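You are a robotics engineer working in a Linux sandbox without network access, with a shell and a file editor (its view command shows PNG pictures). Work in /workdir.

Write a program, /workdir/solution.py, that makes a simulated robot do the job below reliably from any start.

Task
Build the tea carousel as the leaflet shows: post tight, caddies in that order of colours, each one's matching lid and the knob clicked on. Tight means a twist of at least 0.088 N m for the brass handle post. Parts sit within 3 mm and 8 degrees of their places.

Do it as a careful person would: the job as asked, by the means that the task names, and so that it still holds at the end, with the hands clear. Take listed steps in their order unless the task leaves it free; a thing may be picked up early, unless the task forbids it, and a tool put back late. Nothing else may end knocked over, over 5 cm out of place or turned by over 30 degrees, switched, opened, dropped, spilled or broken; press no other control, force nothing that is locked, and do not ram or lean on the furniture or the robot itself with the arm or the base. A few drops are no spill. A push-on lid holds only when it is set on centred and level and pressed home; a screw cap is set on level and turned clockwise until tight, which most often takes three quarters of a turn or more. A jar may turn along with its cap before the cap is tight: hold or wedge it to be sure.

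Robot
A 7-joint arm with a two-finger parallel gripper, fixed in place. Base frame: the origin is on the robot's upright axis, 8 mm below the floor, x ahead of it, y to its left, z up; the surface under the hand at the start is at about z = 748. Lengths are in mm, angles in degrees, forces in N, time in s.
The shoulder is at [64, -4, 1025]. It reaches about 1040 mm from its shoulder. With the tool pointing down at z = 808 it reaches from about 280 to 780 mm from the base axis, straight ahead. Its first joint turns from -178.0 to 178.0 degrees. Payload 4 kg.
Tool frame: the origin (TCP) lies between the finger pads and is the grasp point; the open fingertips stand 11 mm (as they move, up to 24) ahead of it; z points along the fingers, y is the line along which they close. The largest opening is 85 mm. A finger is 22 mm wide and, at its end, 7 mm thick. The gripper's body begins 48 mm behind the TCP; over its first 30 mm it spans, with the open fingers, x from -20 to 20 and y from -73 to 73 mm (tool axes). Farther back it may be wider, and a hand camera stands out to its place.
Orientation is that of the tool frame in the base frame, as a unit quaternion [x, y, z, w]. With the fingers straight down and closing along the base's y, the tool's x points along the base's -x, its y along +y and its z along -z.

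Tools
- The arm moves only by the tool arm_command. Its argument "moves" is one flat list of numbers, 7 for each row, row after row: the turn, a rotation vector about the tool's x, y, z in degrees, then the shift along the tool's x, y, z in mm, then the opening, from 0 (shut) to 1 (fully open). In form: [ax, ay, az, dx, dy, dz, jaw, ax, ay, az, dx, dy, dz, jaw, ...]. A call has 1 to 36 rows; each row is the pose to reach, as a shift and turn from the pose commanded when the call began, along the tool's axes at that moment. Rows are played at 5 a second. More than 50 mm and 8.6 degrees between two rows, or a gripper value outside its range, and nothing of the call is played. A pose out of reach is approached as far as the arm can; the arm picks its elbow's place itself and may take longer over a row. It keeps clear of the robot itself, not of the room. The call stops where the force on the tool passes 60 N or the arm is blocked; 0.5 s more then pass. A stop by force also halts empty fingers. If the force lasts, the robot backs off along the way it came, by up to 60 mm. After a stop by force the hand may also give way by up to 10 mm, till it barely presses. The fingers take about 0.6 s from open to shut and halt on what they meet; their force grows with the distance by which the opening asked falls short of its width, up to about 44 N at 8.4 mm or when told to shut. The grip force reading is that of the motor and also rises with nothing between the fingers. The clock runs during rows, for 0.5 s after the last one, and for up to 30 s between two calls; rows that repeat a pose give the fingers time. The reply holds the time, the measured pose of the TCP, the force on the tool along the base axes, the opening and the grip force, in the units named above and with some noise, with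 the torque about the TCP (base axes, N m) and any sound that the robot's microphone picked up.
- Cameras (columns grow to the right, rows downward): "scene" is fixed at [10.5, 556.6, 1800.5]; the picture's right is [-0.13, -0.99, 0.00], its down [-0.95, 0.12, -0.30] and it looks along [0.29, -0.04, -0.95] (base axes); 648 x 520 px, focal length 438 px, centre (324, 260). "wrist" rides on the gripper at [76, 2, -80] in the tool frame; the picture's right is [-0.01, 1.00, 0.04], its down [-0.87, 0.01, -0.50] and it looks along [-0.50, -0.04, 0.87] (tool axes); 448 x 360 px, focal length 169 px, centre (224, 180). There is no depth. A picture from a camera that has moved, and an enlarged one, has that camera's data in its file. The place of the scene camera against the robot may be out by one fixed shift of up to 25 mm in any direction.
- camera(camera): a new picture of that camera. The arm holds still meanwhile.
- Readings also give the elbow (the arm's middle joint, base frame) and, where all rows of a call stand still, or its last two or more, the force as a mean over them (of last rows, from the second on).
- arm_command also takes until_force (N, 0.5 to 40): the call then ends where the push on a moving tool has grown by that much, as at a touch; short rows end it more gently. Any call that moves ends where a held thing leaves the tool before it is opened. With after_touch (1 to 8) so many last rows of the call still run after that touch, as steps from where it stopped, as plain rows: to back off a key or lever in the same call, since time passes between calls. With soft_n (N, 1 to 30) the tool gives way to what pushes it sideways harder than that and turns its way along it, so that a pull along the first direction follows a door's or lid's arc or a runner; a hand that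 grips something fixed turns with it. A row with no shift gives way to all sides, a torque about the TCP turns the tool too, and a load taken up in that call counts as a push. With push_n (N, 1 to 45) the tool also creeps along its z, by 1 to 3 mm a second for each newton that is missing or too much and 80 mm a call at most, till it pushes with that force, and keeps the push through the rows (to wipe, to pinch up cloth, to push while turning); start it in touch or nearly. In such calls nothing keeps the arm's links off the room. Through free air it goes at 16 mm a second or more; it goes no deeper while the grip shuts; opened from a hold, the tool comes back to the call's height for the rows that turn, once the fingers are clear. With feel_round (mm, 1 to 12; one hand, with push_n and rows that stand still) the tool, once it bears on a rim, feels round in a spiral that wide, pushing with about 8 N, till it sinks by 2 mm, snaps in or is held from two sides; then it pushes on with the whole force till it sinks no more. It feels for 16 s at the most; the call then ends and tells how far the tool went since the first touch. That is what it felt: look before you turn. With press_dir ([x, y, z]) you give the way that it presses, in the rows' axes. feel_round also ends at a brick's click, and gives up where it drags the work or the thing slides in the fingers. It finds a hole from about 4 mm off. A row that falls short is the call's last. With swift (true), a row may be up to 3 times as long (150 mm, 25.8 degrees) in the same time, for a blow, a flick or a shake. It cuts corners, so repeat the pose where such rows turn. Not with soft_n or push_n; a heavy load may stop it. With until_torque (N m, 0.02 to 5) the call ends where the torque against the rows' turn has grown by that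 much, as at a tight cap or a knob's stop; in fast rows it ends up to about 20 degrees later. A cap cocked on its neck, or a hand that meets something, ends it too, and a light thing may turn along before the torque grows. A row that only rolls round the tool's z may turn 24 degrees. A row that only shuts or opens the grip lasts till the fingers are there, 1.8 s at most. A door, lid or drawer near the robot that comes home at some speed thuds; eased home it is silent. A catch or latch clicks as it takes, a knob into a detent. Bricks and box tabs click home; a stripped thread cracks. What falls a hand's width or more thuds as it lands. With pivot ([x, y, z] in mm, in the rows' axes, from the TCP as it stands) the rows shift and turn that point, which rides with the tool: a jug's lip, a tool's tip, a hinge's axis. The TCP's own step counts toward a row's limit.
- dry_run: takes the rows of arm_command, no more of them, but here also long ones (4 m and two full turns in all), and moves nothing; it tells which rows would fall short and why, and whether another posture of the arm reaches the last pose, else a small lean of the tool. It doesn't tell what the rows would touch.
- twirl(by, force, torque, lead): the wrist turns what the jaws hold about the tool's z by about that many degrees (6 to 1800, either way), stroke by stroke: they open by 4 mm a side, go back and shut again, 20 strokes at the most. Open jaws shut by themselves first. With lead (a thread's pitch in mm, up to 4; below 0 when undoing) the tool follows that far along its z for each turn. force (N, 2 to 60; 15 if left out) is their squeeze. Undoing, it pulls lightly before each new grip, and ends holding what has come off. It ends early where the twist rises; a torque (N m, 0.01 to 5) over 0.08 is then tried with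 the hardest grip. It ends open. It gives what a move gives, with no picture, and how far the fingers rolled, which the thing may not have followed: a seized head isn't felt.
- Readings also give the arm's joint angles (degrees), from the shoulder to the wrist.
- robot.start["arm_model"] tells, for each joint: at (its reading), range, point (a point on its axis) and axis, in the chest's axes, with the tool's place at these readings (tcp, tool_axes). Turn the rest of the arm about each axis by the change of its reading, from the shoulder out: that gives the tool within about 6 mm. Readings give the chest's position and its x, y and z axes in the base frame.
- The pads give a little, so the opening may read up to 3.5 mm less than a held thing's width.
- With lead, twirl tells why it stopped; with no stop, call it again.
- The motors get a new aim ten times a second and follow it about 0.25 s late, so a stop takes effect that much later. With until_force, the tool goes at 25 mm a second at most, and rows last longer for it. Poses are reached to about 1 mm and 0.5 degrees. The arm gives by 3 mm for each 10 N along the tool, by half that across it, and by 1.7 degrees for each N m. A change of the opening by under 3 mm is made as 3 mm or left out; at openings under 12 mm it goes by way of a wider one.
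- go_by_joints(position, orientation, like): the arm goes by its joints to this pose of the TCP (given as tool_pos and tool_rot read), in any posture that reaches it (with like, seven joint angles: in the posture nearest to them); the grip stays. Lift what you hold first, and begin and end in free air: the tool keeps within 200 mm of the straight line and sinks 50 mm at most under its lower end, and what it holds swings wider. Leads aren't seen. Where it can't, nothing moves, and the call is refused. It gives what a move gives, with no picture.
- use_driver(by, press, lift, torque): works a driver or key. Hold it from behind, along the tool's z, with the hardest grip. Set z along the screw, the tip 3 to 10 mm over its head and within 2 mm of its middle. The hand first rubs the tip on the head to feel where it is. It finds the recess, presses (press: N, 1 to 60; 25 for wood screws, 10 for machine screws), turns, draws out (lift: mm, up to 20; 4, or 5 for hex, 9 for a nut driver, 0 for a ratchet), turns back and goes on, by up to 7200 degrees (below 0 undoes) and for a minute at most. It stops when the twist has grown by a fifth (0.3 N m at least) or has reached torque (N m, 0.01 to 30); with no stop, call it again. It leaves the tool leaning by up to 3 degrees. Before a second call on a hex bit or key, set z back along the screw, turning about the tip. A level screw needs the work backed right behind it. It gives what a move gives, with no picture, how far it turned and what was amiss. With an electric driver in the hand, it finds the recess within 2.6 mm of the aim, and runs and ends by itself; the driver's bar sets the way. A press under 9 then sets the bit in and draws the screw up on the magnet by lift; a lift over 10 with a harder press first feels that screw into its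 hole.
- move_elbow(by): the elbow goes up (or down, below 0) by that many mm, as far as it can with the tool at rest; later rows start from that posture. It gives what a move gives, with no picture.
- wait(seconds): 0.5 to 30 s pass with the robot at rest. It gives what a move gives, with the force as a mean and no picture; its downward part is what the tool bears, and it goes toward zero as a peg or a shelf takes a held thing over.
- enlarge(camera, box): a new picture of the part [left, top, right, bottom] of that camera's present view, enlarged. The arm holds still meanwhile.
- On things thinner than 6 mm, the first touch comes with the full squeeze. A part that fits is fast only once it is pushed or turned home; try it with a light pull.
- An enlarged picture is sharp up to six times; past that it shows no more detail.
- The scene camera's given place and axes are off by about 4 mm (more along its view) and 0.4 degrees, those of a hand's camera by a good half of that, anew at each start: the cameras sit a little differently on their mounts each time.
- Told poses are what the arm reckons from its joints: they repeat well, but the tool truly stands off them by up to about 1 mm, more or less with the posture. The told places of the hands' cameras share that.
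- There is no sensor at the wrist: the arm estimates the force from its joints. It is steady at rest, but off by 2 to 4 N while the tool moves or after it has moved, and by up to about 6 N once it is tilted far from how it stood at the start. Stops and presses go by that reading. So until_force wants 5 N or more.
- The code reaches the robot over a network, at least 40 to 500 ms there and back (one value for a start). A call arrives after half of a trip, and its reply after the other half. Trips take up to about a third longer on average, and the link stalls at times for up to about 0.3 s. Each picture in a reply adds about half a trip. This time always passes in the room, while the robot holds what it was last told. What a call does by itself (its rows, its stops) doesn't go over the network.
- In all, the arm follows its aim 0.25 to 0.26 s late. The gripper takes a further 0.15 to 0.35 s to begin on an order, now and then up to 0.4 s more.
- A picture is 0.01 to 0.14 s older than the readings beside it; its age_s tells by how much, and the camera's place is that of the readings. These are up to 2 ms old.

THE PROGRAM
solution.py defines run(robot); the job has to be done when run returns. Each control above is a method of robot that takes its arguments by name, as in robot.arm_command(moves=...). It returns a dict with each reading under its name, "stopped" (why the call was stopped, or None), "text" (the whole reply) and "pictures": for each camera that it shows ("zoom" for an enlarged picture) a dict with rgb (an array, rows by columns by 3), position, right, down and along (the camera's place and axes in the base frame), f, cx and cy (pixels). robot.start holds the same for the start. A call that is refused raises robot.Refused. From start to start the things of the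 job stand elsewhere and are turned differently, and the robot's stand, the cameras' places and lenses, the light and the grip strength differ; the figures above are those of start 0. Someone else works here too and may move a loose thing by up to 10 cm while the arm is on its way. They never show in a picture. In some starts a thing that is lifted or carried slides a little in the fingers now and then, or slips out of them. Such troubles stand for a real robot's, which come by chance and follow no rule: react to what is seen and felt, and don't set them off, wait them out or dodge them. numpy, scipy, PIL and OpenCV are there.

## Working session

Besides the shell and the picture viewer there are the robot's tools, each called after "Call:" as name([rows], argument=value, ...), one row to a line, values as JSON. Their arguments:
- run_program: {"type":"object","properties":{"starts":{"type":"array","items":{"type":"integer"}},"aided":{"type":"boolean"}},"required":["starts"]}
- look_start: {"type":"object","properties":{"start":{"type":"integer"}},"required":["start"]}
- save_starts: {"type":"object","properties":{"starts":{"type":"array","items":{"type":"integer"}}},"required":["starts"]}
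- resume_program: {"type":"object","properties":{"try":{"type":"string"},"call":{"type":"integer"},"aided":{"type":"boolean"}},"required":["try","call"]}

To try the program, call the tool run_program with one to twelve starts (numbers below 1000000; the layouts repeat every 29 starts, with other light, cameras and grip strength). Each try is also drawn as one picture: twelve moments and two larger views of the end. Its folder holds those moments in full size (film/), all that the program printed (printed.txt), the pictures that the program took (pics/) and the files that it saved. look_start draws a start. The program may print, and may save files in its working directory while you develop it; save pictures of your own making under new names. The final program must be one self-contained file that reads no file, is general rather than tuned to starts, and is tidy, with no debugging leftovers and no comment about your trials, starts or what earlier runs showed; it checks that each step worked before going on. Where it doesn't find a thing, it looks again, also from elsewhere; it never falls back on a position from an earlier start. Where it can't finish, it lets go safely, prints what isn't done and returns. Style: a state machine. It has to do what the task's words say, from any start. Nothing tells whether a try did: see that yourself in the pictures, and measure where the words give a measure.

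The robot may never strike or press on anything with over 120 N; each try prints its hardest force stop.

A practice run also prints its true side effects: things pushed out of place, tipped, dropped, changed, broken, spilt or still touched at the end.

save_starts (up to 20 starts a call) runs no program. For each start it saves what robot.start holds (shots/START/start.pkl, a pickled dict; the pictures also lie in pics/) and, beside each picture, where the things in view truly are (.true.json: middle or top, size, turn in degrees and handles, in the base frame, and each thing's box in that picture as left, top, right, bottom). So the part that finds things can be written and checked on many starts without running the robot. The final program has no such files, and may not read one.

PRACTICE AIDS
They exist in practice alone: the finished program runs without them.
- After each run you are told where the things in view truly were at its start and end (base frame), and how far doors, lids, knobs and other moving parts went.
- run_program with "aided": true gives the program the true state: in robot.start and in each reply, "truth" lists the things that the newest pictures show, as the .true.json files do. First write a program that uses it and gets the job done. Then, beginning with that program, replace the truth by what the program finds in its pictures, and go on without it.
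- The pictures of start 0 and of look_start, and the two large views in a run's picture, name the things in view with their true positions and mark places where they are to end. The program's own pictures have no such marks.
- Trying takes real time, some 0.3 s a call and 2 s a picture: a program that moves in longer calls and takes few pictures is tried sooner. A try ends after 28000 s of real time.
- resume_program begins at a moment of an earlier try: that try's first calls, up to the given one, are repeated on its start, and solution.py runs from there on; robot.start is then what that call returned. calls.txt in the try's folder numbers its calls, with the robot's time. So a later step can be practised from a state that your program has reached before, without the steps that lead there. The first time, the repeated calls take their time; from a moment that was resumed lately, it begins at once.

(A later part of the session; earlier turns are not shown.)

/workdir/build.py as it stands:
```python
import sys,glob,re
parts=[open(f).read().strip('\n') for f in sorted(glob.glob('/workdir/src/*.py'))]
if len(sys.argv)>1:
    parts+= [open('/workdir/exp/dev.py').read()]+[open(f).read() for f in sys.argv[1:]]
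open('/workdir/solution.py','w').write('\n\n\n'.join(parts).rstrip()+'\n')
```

```bash
cd /workdir && cat src/g_bench.py src/j_look.py
```

```text
# ---------------------------------------------------------------- what is known of the bench

TOLD_LEVEL = 748.0
BOARD_THICKNESS = 9.0


@lru_cache(maxsize=None)
def hand_points(opening):
    """Points spread over the hand's outside, in the tool frame."""
    clouds = []
    for low, high in hand_boxes(opening):
        step = np.clip(np.max(high - low) / 8, 4.5, 12.0)
        points = np.array(list(product(*[np.linspace(a, b, int((b - a) / step) + 2) for a, b in zip(low, high)])))
        points = points[np.any(np.isclose(points, low) | np.isclose(points, high), 1)]
        if high[2] - low[2] > 150:  # the wrist is round
            points[:, :2] *= np.minimum(1, high[0] / (np.hypot(*points[:, :2].T) + 1e-6))[:, None]
        clouds.append(points)
    return np.vstack(clouds)


class Bench:
    """Where things are, as last seen, and how much room they leave."""

    NEAR = 30.0

    def __init__(self):
        self.level = TOLD_LEVEL  # of the board on which the foot stands; measured before anything is touched
        self.parts = {}
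        self.kit = ["foot"]  # the names of all parts, in the order of mounting
        self.mounted = ["foot"]
        self.leaflet = None
        self.clutter = None
        self.board = np.zeros((0, 3))  # places known to lie on the board
        self.blocked = []  # places where something unseen was felt

    def add(self, part):
        self.parts[part.name] = part

    def others(self, *names):
        return [part for name, part in self.parts.items() if name not in names]

    def loose(self):
        return self.others(*self.mounted)

    def beside(self, level):
        """All parts but the mounted ones on which a thing at this level may lie."""
        return [part for part in self.others() if part.name not in self.mounted or part.lowest > level - 5]

    def clashes(self, part):
        """Whether the part cannot be there, for the others that are."""
        fixed = [other for other in self.others() if other.name in self.mounted]
        return (any(overlap(part, other) for other in self.loose())
                or any(other.distance(part.hull()).min() < -3.5 for other in fixed)
                or self.leaflet.distance(part.middle) < min(part.radius, part.height / 2) - 5)

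    def missing(self, kind):
        """The colours, with their paints, in which no part of this kind is known."""
        unknown = set(self.kit) - set(self.parts)
        return {colour: paint for colour, paint in paints_of(kind).items() if f"{colour} {kind}".strip() in unknown}

    def admit(self, new):
        """Notes a part that was found, and shares out the colours anew: each occurs once in each kind."""
        if not self.missing(new.kind) or self.clashes(new):
            return
        old = [part for part in self.loose() if part.kind == new.kind and part.shade]
        paints, colours = paints_of(new.kind), [part.colour for part in old] + list(self.missing(new.kind))
        costs = np.array([[mismatch(part.shade, [paints[colour]]) - mismatch(part.shade, paints.values())
                           for colour in colours] for part in (*old, new)])
        chosen = linear_sum_assignment(costs)
        if costs[chosen].max() < 1.5:
            for part in old:
                del self.parts[part.name]
            for part, index in zip((*old, new), chosen[1]):
                self.add(replace(part, colour=colours[index]))
            self.note_board(new)

    def around(self, part):
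        """The parts that may hide some of this one."""
        return [other for other in self.others(part.name)
                if length(flat(other.middle - part.middle)) < other.extent + part.extent + 70]

    def note_board(self, part):
        if part.tilt < 4 and abs(part.pose.p[2] - self.level) < 0.4 * BOARD_THICKNESS:
            reach = {"foot": 0.9, "turntable": 0.6}.get(part.kind, 0.0) * part.radius
            self.board = np.vstack([self.board, part.pose.p + compass(np.arange(8) * 45.0) * reach])

    def inside_board(self, points):
        """How far these points lie within the stretch that is known to be the board; below 0 outside it."""
        outline = cv2.convexHull(np.float32(self.board[:, :2]))
        return np.array([cv2.pointPolygonTest(outline, (x, y), True) for x, y, _ in points])

    def gaps(self, points, but=()):
        """The least distance of these points from each thing that is near them."""
        gaps = [self.leaflet.distance(points).min() - 2.0] if self.leaflet else []
        for part in self.others(*but):
            offsets = points - part.middle
            near = points[np.einsum("ij,ij->i", offsets, offsets) < (part.extent + self.NEAR) ** 2]
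            if len(near):
                gaps.append(part.distance(near).min())
        return np.array([gap for gap in gaps if gap < self.NEAR] + [self.NEAR])

    def crowding(self, tool, opening, but=()):
        """0 where the hand has much room to come down to this pose, infinite where it would touch something."""
        points = tool.outward(hand_points(round(opening)))
        low = points[points[:, 2] < self.level + 190]
        gaps = self.gaps(np.vstack([points, low[::2] + UP * 12, low[1::2] + UP * 30]), but)
        if gaps.min() < 1.0:
            return np.inf
        if self.clutter and len(low):
            gaps = np.append(gaps, np.clip(self.clutter.distance(low).min(), 2.5, self.NEAR))
        return float(np.sum(6 / gaps - 6 / self.NEAR))

    def out_from_under(self, part):
        """The level shift after which the turntable no longer hangs over the part."""
        table = self.parts["turntable"] if "turntable" in self.mounted else None
        if table is None or part.lowest > table.lowest:
            return np.zeros(3)
        nearest = np.linalg.norm((part.hull() - table.pose.p)[:, :2], axis=1).min()
        return unit(flat(part.middle - table.pose.p)) * max(0.0, table.radius + 3 - nearest)

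    def free_spots(self, part, shoulder, site):
        """Places on the board where the part can wait, clear of the carousel's site; the best come first."""
        places = grid(flat(site) + UP * self.level, 400, 8).reshape(-1, 3)
        places = places[self.inside_board(places) > 6]
        things = [thing for thing in (*self.others(part.name), self.leaflet, self.clutter) if thing]
        room = np.linalg.norm((places - site)[:, :2], axis=1) - SHAPES["turntable"].radius * part.size - 4
        room = reduce(np.minimum, [thing.distance(places + UP * 4) for thing in things], room) - part.extent
        merit = np.minimum(room, 40) - 0.3 * np.maximum(np.linalg.norm((places - shoulder)[:, :2], axis=1) - 660, 0)
        spots = []
        for index in np.argsort(-merit):
            if len(spots) == 6:
                break
            if room[index] > -6 and all(length(flat(places[index] - spot)) > 35 for spot in spots + self.blocked):
                spots.append(places[index])
        return spots


@dataclass
class Joint:
    """How a part sits on the one below it: at this height of that one, after sliding on for this length."""
    base: str
    height: float
    entry: float
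    proud: float = 0.0  # how much higher it rests until it is screwed or pressed home


JOINTS = {"bearing": Joint("foot", 18.0, 68.0), "turntable": Joint("foot", 27.0, 59.0),
          "post": Joint("turntable", 45.5, 13.5, 3.2), "knob": Joint("post", 70.0, 10.0, 1.5),
          "caddy": Joint("turntable", 8.0, 14.0), "lid": Joint("caddy", 50.0, 10.0, 1.5)}
JOINTS["tin"] = JOINTS["caddy"]
RIDERS = ("caddy", "lid", "tin")


def kind_of(name):
    return name.split()[-1]


class Carousel:
    """The leaflet's steps, and the places of the parts that are mounted or next to be."""

    def __init__(self, bench, colours):
        self.bench, self.colours, self.mounted = bench, colours, bench.mounted
        bench.kit = ["foot", "bearing", "turntable", "post", "knob",
                     *(f"{colour} {kind}" for kind in ("caddy", "lid") for colour in colours)]

    @property
    def anchor(self):
        """The part by which the whole is followed in pictures."""
        return self.bench.parts["turntable" if "turntable" in self.mounted else "foot"]

    def base(self, name):
        kind = kind_of(name)
        return self.bench.parts[name.replace("lid", "caddy") if kind == "lid" else JOINTS[kind].base]

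    def seat(self, name, base=None):
        """The named part in its place."""
        base, (colour, _, kind) = base or self.base(name), name.rpartition(" ")
        place = Pose(UP * JOINTS[kind].height * base.size, np.eye(3))
        if kind in ("caddy", "tin"):
            place = place.shifted([RING_CIRCLE * base.size, 0, 0]).turned(-UP * 60 * self.colours.index(colour), 0)
        return Part(kind, base.pose @ place, base.size, colour)

    def follow(self, anchor):
        """Moves all that is mounted, or lies on the turntable, along with the anchor."""
        old, anchor = self.anchor, anchor.at(Pose(anchor.pose.p, turn(swing(anchor.axis, UP)) @ anchor.pose.R))
        for part in self.bench.loose():
            if part.lowest > old.lowest and length(flat(part.middle - old.middle)) < old.radius:
                self.bench.add(part.at(anchor.pose @ old.pose.inverse() @ part.pose))
        self.bench.add(anchor)
        if anchor.kind == "turntable":
            self.bench.add(Part("foot", anchor.pose.raised(-JOINTS["turntable"].height * anchor.size), anchor.size))
        for name in self.mounted[1:]:
            if name != "turntable":
                self.bench.add(self.seat(name))

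    def spin(self, angle):
        self.follow(self.anchor.at(self.anchor.pose.turned(UP * angle, self.anchor.pose.p)))

    def riders(self):
        return [self.bench.parts[name] for name in self.mounted if kind_of(name) in RIDERS]

    def unite(self, colour):
        """Counts a caddy and its lid as one part from now on; gives its name."""
        caddy, lid, tin = (f"{colour} {kind}" for kind in RIDERS)
        for names in (self.bench.kit, self.mounted):
            names[:] = [tin if name == caddy else name for name in names if name != lid]
        del self.bench.parts[caddy], self.bench.parts[lid]
        self.bench.add(self.seat(tin))
        return tin


# ---------------------------------------------------------------- looking round

SURE, CREDIBLE = 0.5, 0.3  # qualities of a close fit
TILTS = {"foot": [0], "turntable": [0], "bearing": [0, 16], "post": [95, 84, 105, 0], "knob": [0, 18, 90, 180],
         "caddy": [0, 18, 90, 60, 180], "lid": [0, 17, 180, 90], "tin": [0, 18, 90, 60]}
NEAREST = 285.0  # from the shoulder's axis; nearer than that is the robot's own stand
SIZES = np.arange(0.82, 1.21, 0.02)


def evidence(part):
    """The length of the edges that a picture bears out, less what chance would give."""
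    return (part.quality - 0.25) * part.outline_seen


def try_fit(part, view, others, shift, lean, spin=0.0, more_views=()):
    """Like fit, but a part that is out of sight comes back with no quality."""
    try:
        return fit(part, [view, *more_views], shift, lean, spin, others)
    except Setback:
        return replace(part, quality=0.0, outline_seen=1e4)


def marble_white(foot, view):
    return np.percentile(sample(view.rgb, view.project(foot.skin(view))), 65, axis=0)


class Lookout:
    """Finds things roughly in the scene camera's picture and closely with the wrist camera."""

    # For measuring the kit: heading, lean sideways, distance, and how far off the picture's middle the foot is seen.
    ROUND = ((90, 0, 360, 0.45), (90, 30, 240, 0.15), (0, 15, 420, 0), (0, 0, 190, 0), (-90, 0, 360, -0.45),
             (-90, 30, 240, -0.15))

    def __init__(self, hand, eye):
        self.hand, self.eye, self.arm, self.bench, self.planner = hand, eye, hand.arm, hand.bench, hand.planner
        self.scene = View.of(self.arm.robot.start["pictures"]["scene"])
        self.scene_error, self.scene_white = np.zeros(3), None
        self.middle = self.scene.ground(self.scene.centre, self.bench.level)
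        self.size = 1.0

    def overview(self):
        """Swings the arm aside, takes a fine picture with the scene camera, and swings back."""
        arm, robot, ahead = self.arm, self.arm.robot, self.arm.bearing(self.middle)

        def folded(bearing):
            return Pose(flat(arm.shoulder) + compass(bearing) * 285 + UP * (self.bench.level + 345),
                        attitude(bearing + 90))

        aside = min(ahead - 90, ahead + 90, key=abs)
        way = np.linspace(ahead + wrap(arm.bearing(arm.pose.p) - ahead), aside, 4)
        arm.move(arm.within_reach(arm.pose.at_height(max(arm.pose.p[2], self.bench.level + 240))),
                 *map(folded, way[1:]))
        whole = robot.camera(camera="scene")["pictures"]["scene"]
        rows, columns = np.array(whole["rgb"].shape[:2]) / 3
        boxes = [[float(v) for v in (i * columns, j * rows, (i + 1) * columns, (j + 1) * rows)]
                 for j in range(3) for i in range(3)]
        tiles = [robot.enlarge(camera="scene", box=box)["pictures"]["zoom"] for box in boxes]
        arm.move(folded((aside + ahead) / 2))
        self.scene = View.of(stitch(whole, tiles, 3), self.scene_white)
        self.scene.pose = self.scene.pose.shifted(self.scene_error)

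    def look_at(self, part, margin, shunned=()):
        tool = self.planner.viewpoint(part, shunned)
        if tool is None:
            return None
        self.hand.travel(tool, FULL_OPENING)
        return self.eye.picture(part.hull(), margin)

    def searches(self, thorough):
        """The scene camera's picture to search in; if thorough, then the wrist camera's, of carousel and bench."""
        leaflet, ahead = self.bench.leaflet, self.arm.bearing(self.middle)
        screens = [replace(leaflet, pose=leaflet.pose.shifted(leaflet.pose.R[:, 1] * 75))] if leaflet else []

        def on_bench(view, place, reach):
            search = Search(view, place, reach, screens)
            search.open &= np.linalg.norm((search.places - self.arm.shoulder)[..., :2], axis=2) > NEAREST
            return search

        middle = flat(self.middle) + UP * (self.bench.level - BOARD_THICKNESS / 2)
        yield on_bench(self.scene, middle, 560)
        if not thorough:
            return
        foot, sights = self.bench.parts.get("foot"), []
        for view in (self.look_at(foot, 50, sights) for _ in range(2) if foot):
            if view:
                sights.append(view.pose.R[:, 2])
                for height in (42, 95) if "turntable" in self.bench.mounted else (18,):
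                    yield Search(view, foot.on_axis(height), 105)
        for radius, arc in ((r, 180 * k) for r, most in ((560, 2), (390, 2), (730, 3)) for k in range(-most, most + 1)):
            place = flat(self.arm.shoulder) + compass(ahead + np.degrees(arc / radius)) * radius + UP * middle[2]
            view = self.look_at(Part("plate", Pose(place, np.eye(3)), 1.5), 25)
            if view:
                yield on_bench(view, place, 140)

    def feet(self, search, level):
        """Likely poses of the foot while its size is unknown, best first."""
        models = [Part("foot", Pose(UP * (level - search.places[0, 0, 2]), np.eye(3)), size) for size in SIZES]
        fits = [try_fit(guess, search.view, (), (2, 2, 4), 0.5)
                for guess in search.guesses(models, paints_of("foot"))[:3]]
        return sorted((foot for foot in fits if foot.quality > 0.25), key=lambda foot: -foot.quality)

    def measure_kit(self, thorough):
        """Finds the foot, and from views round it the kit's size and the errors of both cameras."""
        self.overview()
        rough = next((foot for search in self.searches(thorough) for foot in self.feet(search, self.bench.level)), None)
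        if rough is None:
            raise Setback("the foot is not in sight")
        foot, shots = rough, []
        for heading, lean, distance, off in self.ROUND:
            heading += self.arm.bearing(foot.pose.p)
            R = attitude(heading, np.cross(compass(heading), UP) * lean)
            sight = self.eye.told.p + distance * unit([-0.27, off, 1])
            self.arm.move(self.arm.within_reach(Pose(foot.on_axis(30) - R @ sight, R)), opening=FULL_OPENING)
            doubt = 25 if shots else 60
            view = self.eye.picture(foot.hull(), doubt)
            view.white = marble_white(foot, view)
            found = self.feet(Search(view, flat(foot.pose.p) + UP * self.bench.level, doubt), self.bench.level)
            if not found:
                raise Setback("the foot is not where it was seen")
            foot = found[0]
            shots.append((self.arm.pose, view, foot))
        foot, _ = self.eye.calibrate(shots)
        for tool, view, _ in shots:
            view.pose = self.eye.place(tool)
        foot, disagreement = self.eye.calibrate([(tool, view, fit(foot, [view], 0.7, 0.2)) for tool, view, _ in shots])
        seen = max((try_fit(foot.at(foot.pose.shifted([x, y, 0])), self.scene, (), (8, 8, 20), 0.3)
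                    for x, y in product((-15, 0, 15), repeat=2)), key=evidence)
        seen = try_fit(seen, self.scene, (), (3, 3, 12), 0.3)
        if disagreement > 0.6 or (seen.quality < 0.25 and not thorough):
            raise Setback("the views of the foot disagree")
        self.eye.white = np.median([marble_white(foot, view) for _, view, _ in shots], 0)
        if seen.quality >= 0.25:
            self.scene_error, self.scene_white = foot.pose.p - seen.pose.p, marble_white(seen, self.scene)
            self.scene.pose, self.scene.white = self.scene.pose.shifted(self.scene_error), self.scene_white
        self.middle, self.size, self.bench.level = foot.pose.p, foot.size, float(foot.pose.p[2])
        self.bench.add(foot)
        self.bench.note_board(foot)

    def leaflet_views(self):
        yield self.scene
        out = compass(self.arm.bearing(self.middle))
        for sideways, height in ((0, 230), (-90, 210), (90, 210)):
            tool = Pose(self.middle + np.cross(UP, out) * sideways + UP * height,
                        attitude(azimuth(out), np.cross(out, UP) * 35))
            self.hand.travel(tool, FULL_OPENING)
            yield self.eye.picture(self.bench.leaflet.hull() if self.bench.leaflet else self.middle + out * 250,
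                                   20 if self.bench.leaflet else 300)

    def read_leaflet(self):
        for view in self.leaflet_views():
            self.bench.leaflet = self.bench.leaflet or Leaflet.find(view, self.middle - UP * BOARD_THICKNESS,
                                                                    self.arm.bearing(self.middle))
            colours = self.bench.leaflet and self.bench.leaflet.read(view)
            if colours:
                return colours
        raise Setback("the leaflet cannot be read")

    def match(self, guess, view, shift, lean):
        """The part near this guess that the view bears out best, either way up, with its colour."""
        around = self.bench.around(guess)
        starts = [guess] if guess.kind in ("foot", "turntable", "bearing") else [guess, guess.flipped()]
        lean = min(lean, 1.5) if guess.radius > 50 else lean
        fits = [try_fit(try_fit(start, view, around, shift, lean, 4), view, around, 1, lean / 4, 1) for start in starts]
        part = max(fits, key=lambda found: evidence(found) - 25 * (found.tilt > 140))
        part, paint = painted(part, view, around)
        part.quality *= min(1.0, 0.5 + 2.5 * paint) * (part.colour in paints_of(part.kind))
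        return part

    def identify(self, guess, view):
        """The part of the guess's kind that the view shows at about that place, however it lies."""
        part = self.match(guess, view, (2.5, 2.5, 4), 7)
        if part.quality < SURE:
            level = max(guess.lowest, self.bench.level - BOARD_THICKNESS / 2)
            search, paints = Search(view, flat(guess.middle) + UP * level, 36), paints_of(guess.kind)
            guesses = [other for tilt in TILTS[guess.kind]
                       for other in search.guesses(postures(guess, [tilt]), paints, self.bench.beside(level))[:1]]
            part = max([part, *(self.match(other, view, (2, 2, 4), 8) for other in guesses)], key=evidence)
        return part

    def inspect(self, guess):
        """The part that close pictures show at the place of this guess, or None; a tilted one takes two pictures."""
        views = []
        while len(views) < 3:
            view = self.look_at(guess, 32, [earlier.pose.R[:, 2] for earlier in views])
            part = view and self.identify(guess, view)
            if part is None or part.quality < CREDIBLE:
                return None
            if evidence(part) > 2 * part.extent:
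                if part.quality > SURE and part.tilt < 4:
                    return part
                if views and length(part.middle - guess.middle) < 7:
                    agreed = try_fit(part, view, self.bench.around(part), 2, 2, 0.5, views[-1:])
                    if agreed.quality > CREDIBLE:
                        return agreed
            views.append(view)
            guess = replace(part, colour=guess.colour)
        return part if part.quality > SURE and evidence(part) > 3 * part.extent else None

    def register(self, guess):
        """Inspects a guess and notes the part found there."""
        if not any(overlap(guess, other) for other in self.bench.loose()):
            part = self.inspect(replace(guess, colour=""))
            if part:
                self.bench.admit(part)

    def find_moved(self):
        """Looks again at the loose parts that the scene camera no longer shows in their places."""
        self.overview()
        moved = []
        for part in self.bench.loose():
            seen = try_fit(part, self.scene, self.bench.around(part), 2, 1, 1)
            if seen.quality < 0.25 or painted(seen, self.scene, self.bench.around(part))[1] < 0.1:
                moved.append(self.bench.parts.pop(part.name))
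        for part in moved:
            self.register(part)

    def find_missing(self, thorough):
        """Looks for the parts whose places are unknown: first as they mostly rest, then in other ways."""
        kinds, missing = ("turntable", "tin", "caddy", "lid", "bearing", "knob", "post", "foot"), self.bench.missing
        for search in self.searches(thorough):
            for rank, kind in product(range(5), kinds):
                if missing(kind) and rank < len(TILTS[kind]):
                    models = postures(Part(kind, Pose(np.zeros(3), np.eye(3)), self.size), [TILTS[kind][rank]])
                    guesses = search.guesses(models, missing(kind), self.bench.beside(search.level))
                    least = (0.15 if kind == "post" else 0.33) * (0.7 if thorough else 1.0)
                    for guess in guesses[:len(missing(kind)) + 1 + thorough]:
                        if missing(kind) and guess.quality > least:
                            self.register(guess)
            if not any(map(missing, kinds)):
                break
        self.bench.clutter = Clutter(self.scene, self.middle - UP * BOARD_THICKNESS,
                                     [self.bench.leaflet, *self.bench.others()])

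    def refit(self, part, view, shift, lean, spin=0.0):
        """A part whose pose is about known, fitted to this view; the guess is widened once if that goes badly."""
        held = [self.hand.held] if self.hand.load and self.hand.load.name != part.name else []
        around = self.bench.around(part) + held
        found = try_fit(part, view, around, shift, lean, spin)
        if found.quality < SURE:
            wide = try_fit(part, view, around, 3 * np.array(shift), 3 * lean, 3 * spin)
            wide = try_fit(wide, view, around, shift, lean, spin)
            found = wide if wide.quality > found.quality + 0.04 else found
        if found.quality < CREDIBLE:
            raise Setback(f"the {part.name} is not where it was expected")
        return found

    def glance(self, part, shift, lean, spin=0.0):
        """Fits a part to a picture taken from where the hand is."""
        return self.refit(part, self.eye.picture(part.hull(), 12), shift, lean, spin)

    def find_held(self, also=()):
        """Sees how the held part sits in the fingers; gives the view, which shows these other parts too."""
        hand, tool = self.hand, self.arm.pose
        hand.check_hold()
        held = hand.held
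        view = self.eye.picture(np.vstack([held.hull(), held.hull() - UP * 20, *(part.hull() for part in also)]), 20)
        around = self.bench.around(held)
        if try_fit(held, view, around, 1.5, 2, 1).quality < SURE:
            pads = tool.outward([0, 0, fingertip(hand.load_width) - 6])
            starts = [held.at(held.pose.shifted(-hand.grip.way_out * slide).turned(tool.R[:, 1] * swung, pads))
                      for slide, swung in product(range(0, 36, 7), (0, -15, 15, -35, 35))]
            held = max((try_fit(start, view, around, 2.5, 6, 2) for start in starts), key=evidence)
        hand.held = self.refit(held, view, 1.5, 2, 1)
        return view

    def follow(self, carousel):
        """Brings the carousel's place and turn up to date, also where it has been pushed a good way."""
        anchor = carousel.anchor
        if self.fit_carousel(carousel):
            return
        search = Search(self.eye.picture(anchor.hull(), 110), anchor.pose.p, 120)
        rim = Part("foot" if anchor.kind == "foot" else "plate", Pose(np.zeros(3), np.eye(3)), anchor.size)
        place = search.places.reshape(-1, 3)[search.merit(rim, search.open).argmax()]
        carousel.follow(anchor.at(Pose(place, anchor.pose.R)))
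        if not self.fit_carousel(carousel):
            carousel.follow(anchor)
            raise Setback("the carousel is not where it was")

    def fit_carousel(self, carousel):
        """Fits the carousel to a close picture; tells whether that worked."""
        anchor = carousel.anchor
        view = self.look_at(anchor, 15)
        if view is None:
            return False
        trials = []
        for angle in (0, -20, 20) if anchor.kind == "turntable" else (0,):
            carousel.follow(anchor)
            carousel.spin(angle)
            for spread in (3.0, 0.7):
                carousel.follow(try_fit(carousel.anchor, view, self.bench.around(anchor), spread, 0.2, 2.5 * spread))
            trials.append(carousel.anchor)
            if carousel.anchor.quality > SURE:
                break
        best = max(trials, key=lambda trial: trial.quality)
        carousel.follow(best if best.quality > CREDIBLE else anchor)
        if best.quality > CREDIBLE and carousel.riders():
            self.tell_rings_apart(carousel, view)
        return best.quality > CREDIBLE

    def tell_rings_apart(self, carousel, view):
        """The rings are alike, so only the colours on them tell by which sixth the turntable is turned."""
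        merits = []
        for _ in range(6):
            merits.append(sum(likeness(view.colours(rider.skin(view, self.bench.around(rider))),
                                       [paints_of(rider.kind)[rider.colour]]).sum() for rider in carousel.riders()))
            carousel.spin(60)
        carousel.spin(60 * np.argmax(merits) * (max(merits) > 2 * merits[0] + 40))
```

```bash
cd /workdir && python3 build.py && python3 tmp/lint.py; python3 build.py exp/full.py; df -h /workdir | tail -1
```

```text
undefined run {'setback'}
2379 lines
/dev/vda        252G  4.8G   77G   6% /
```

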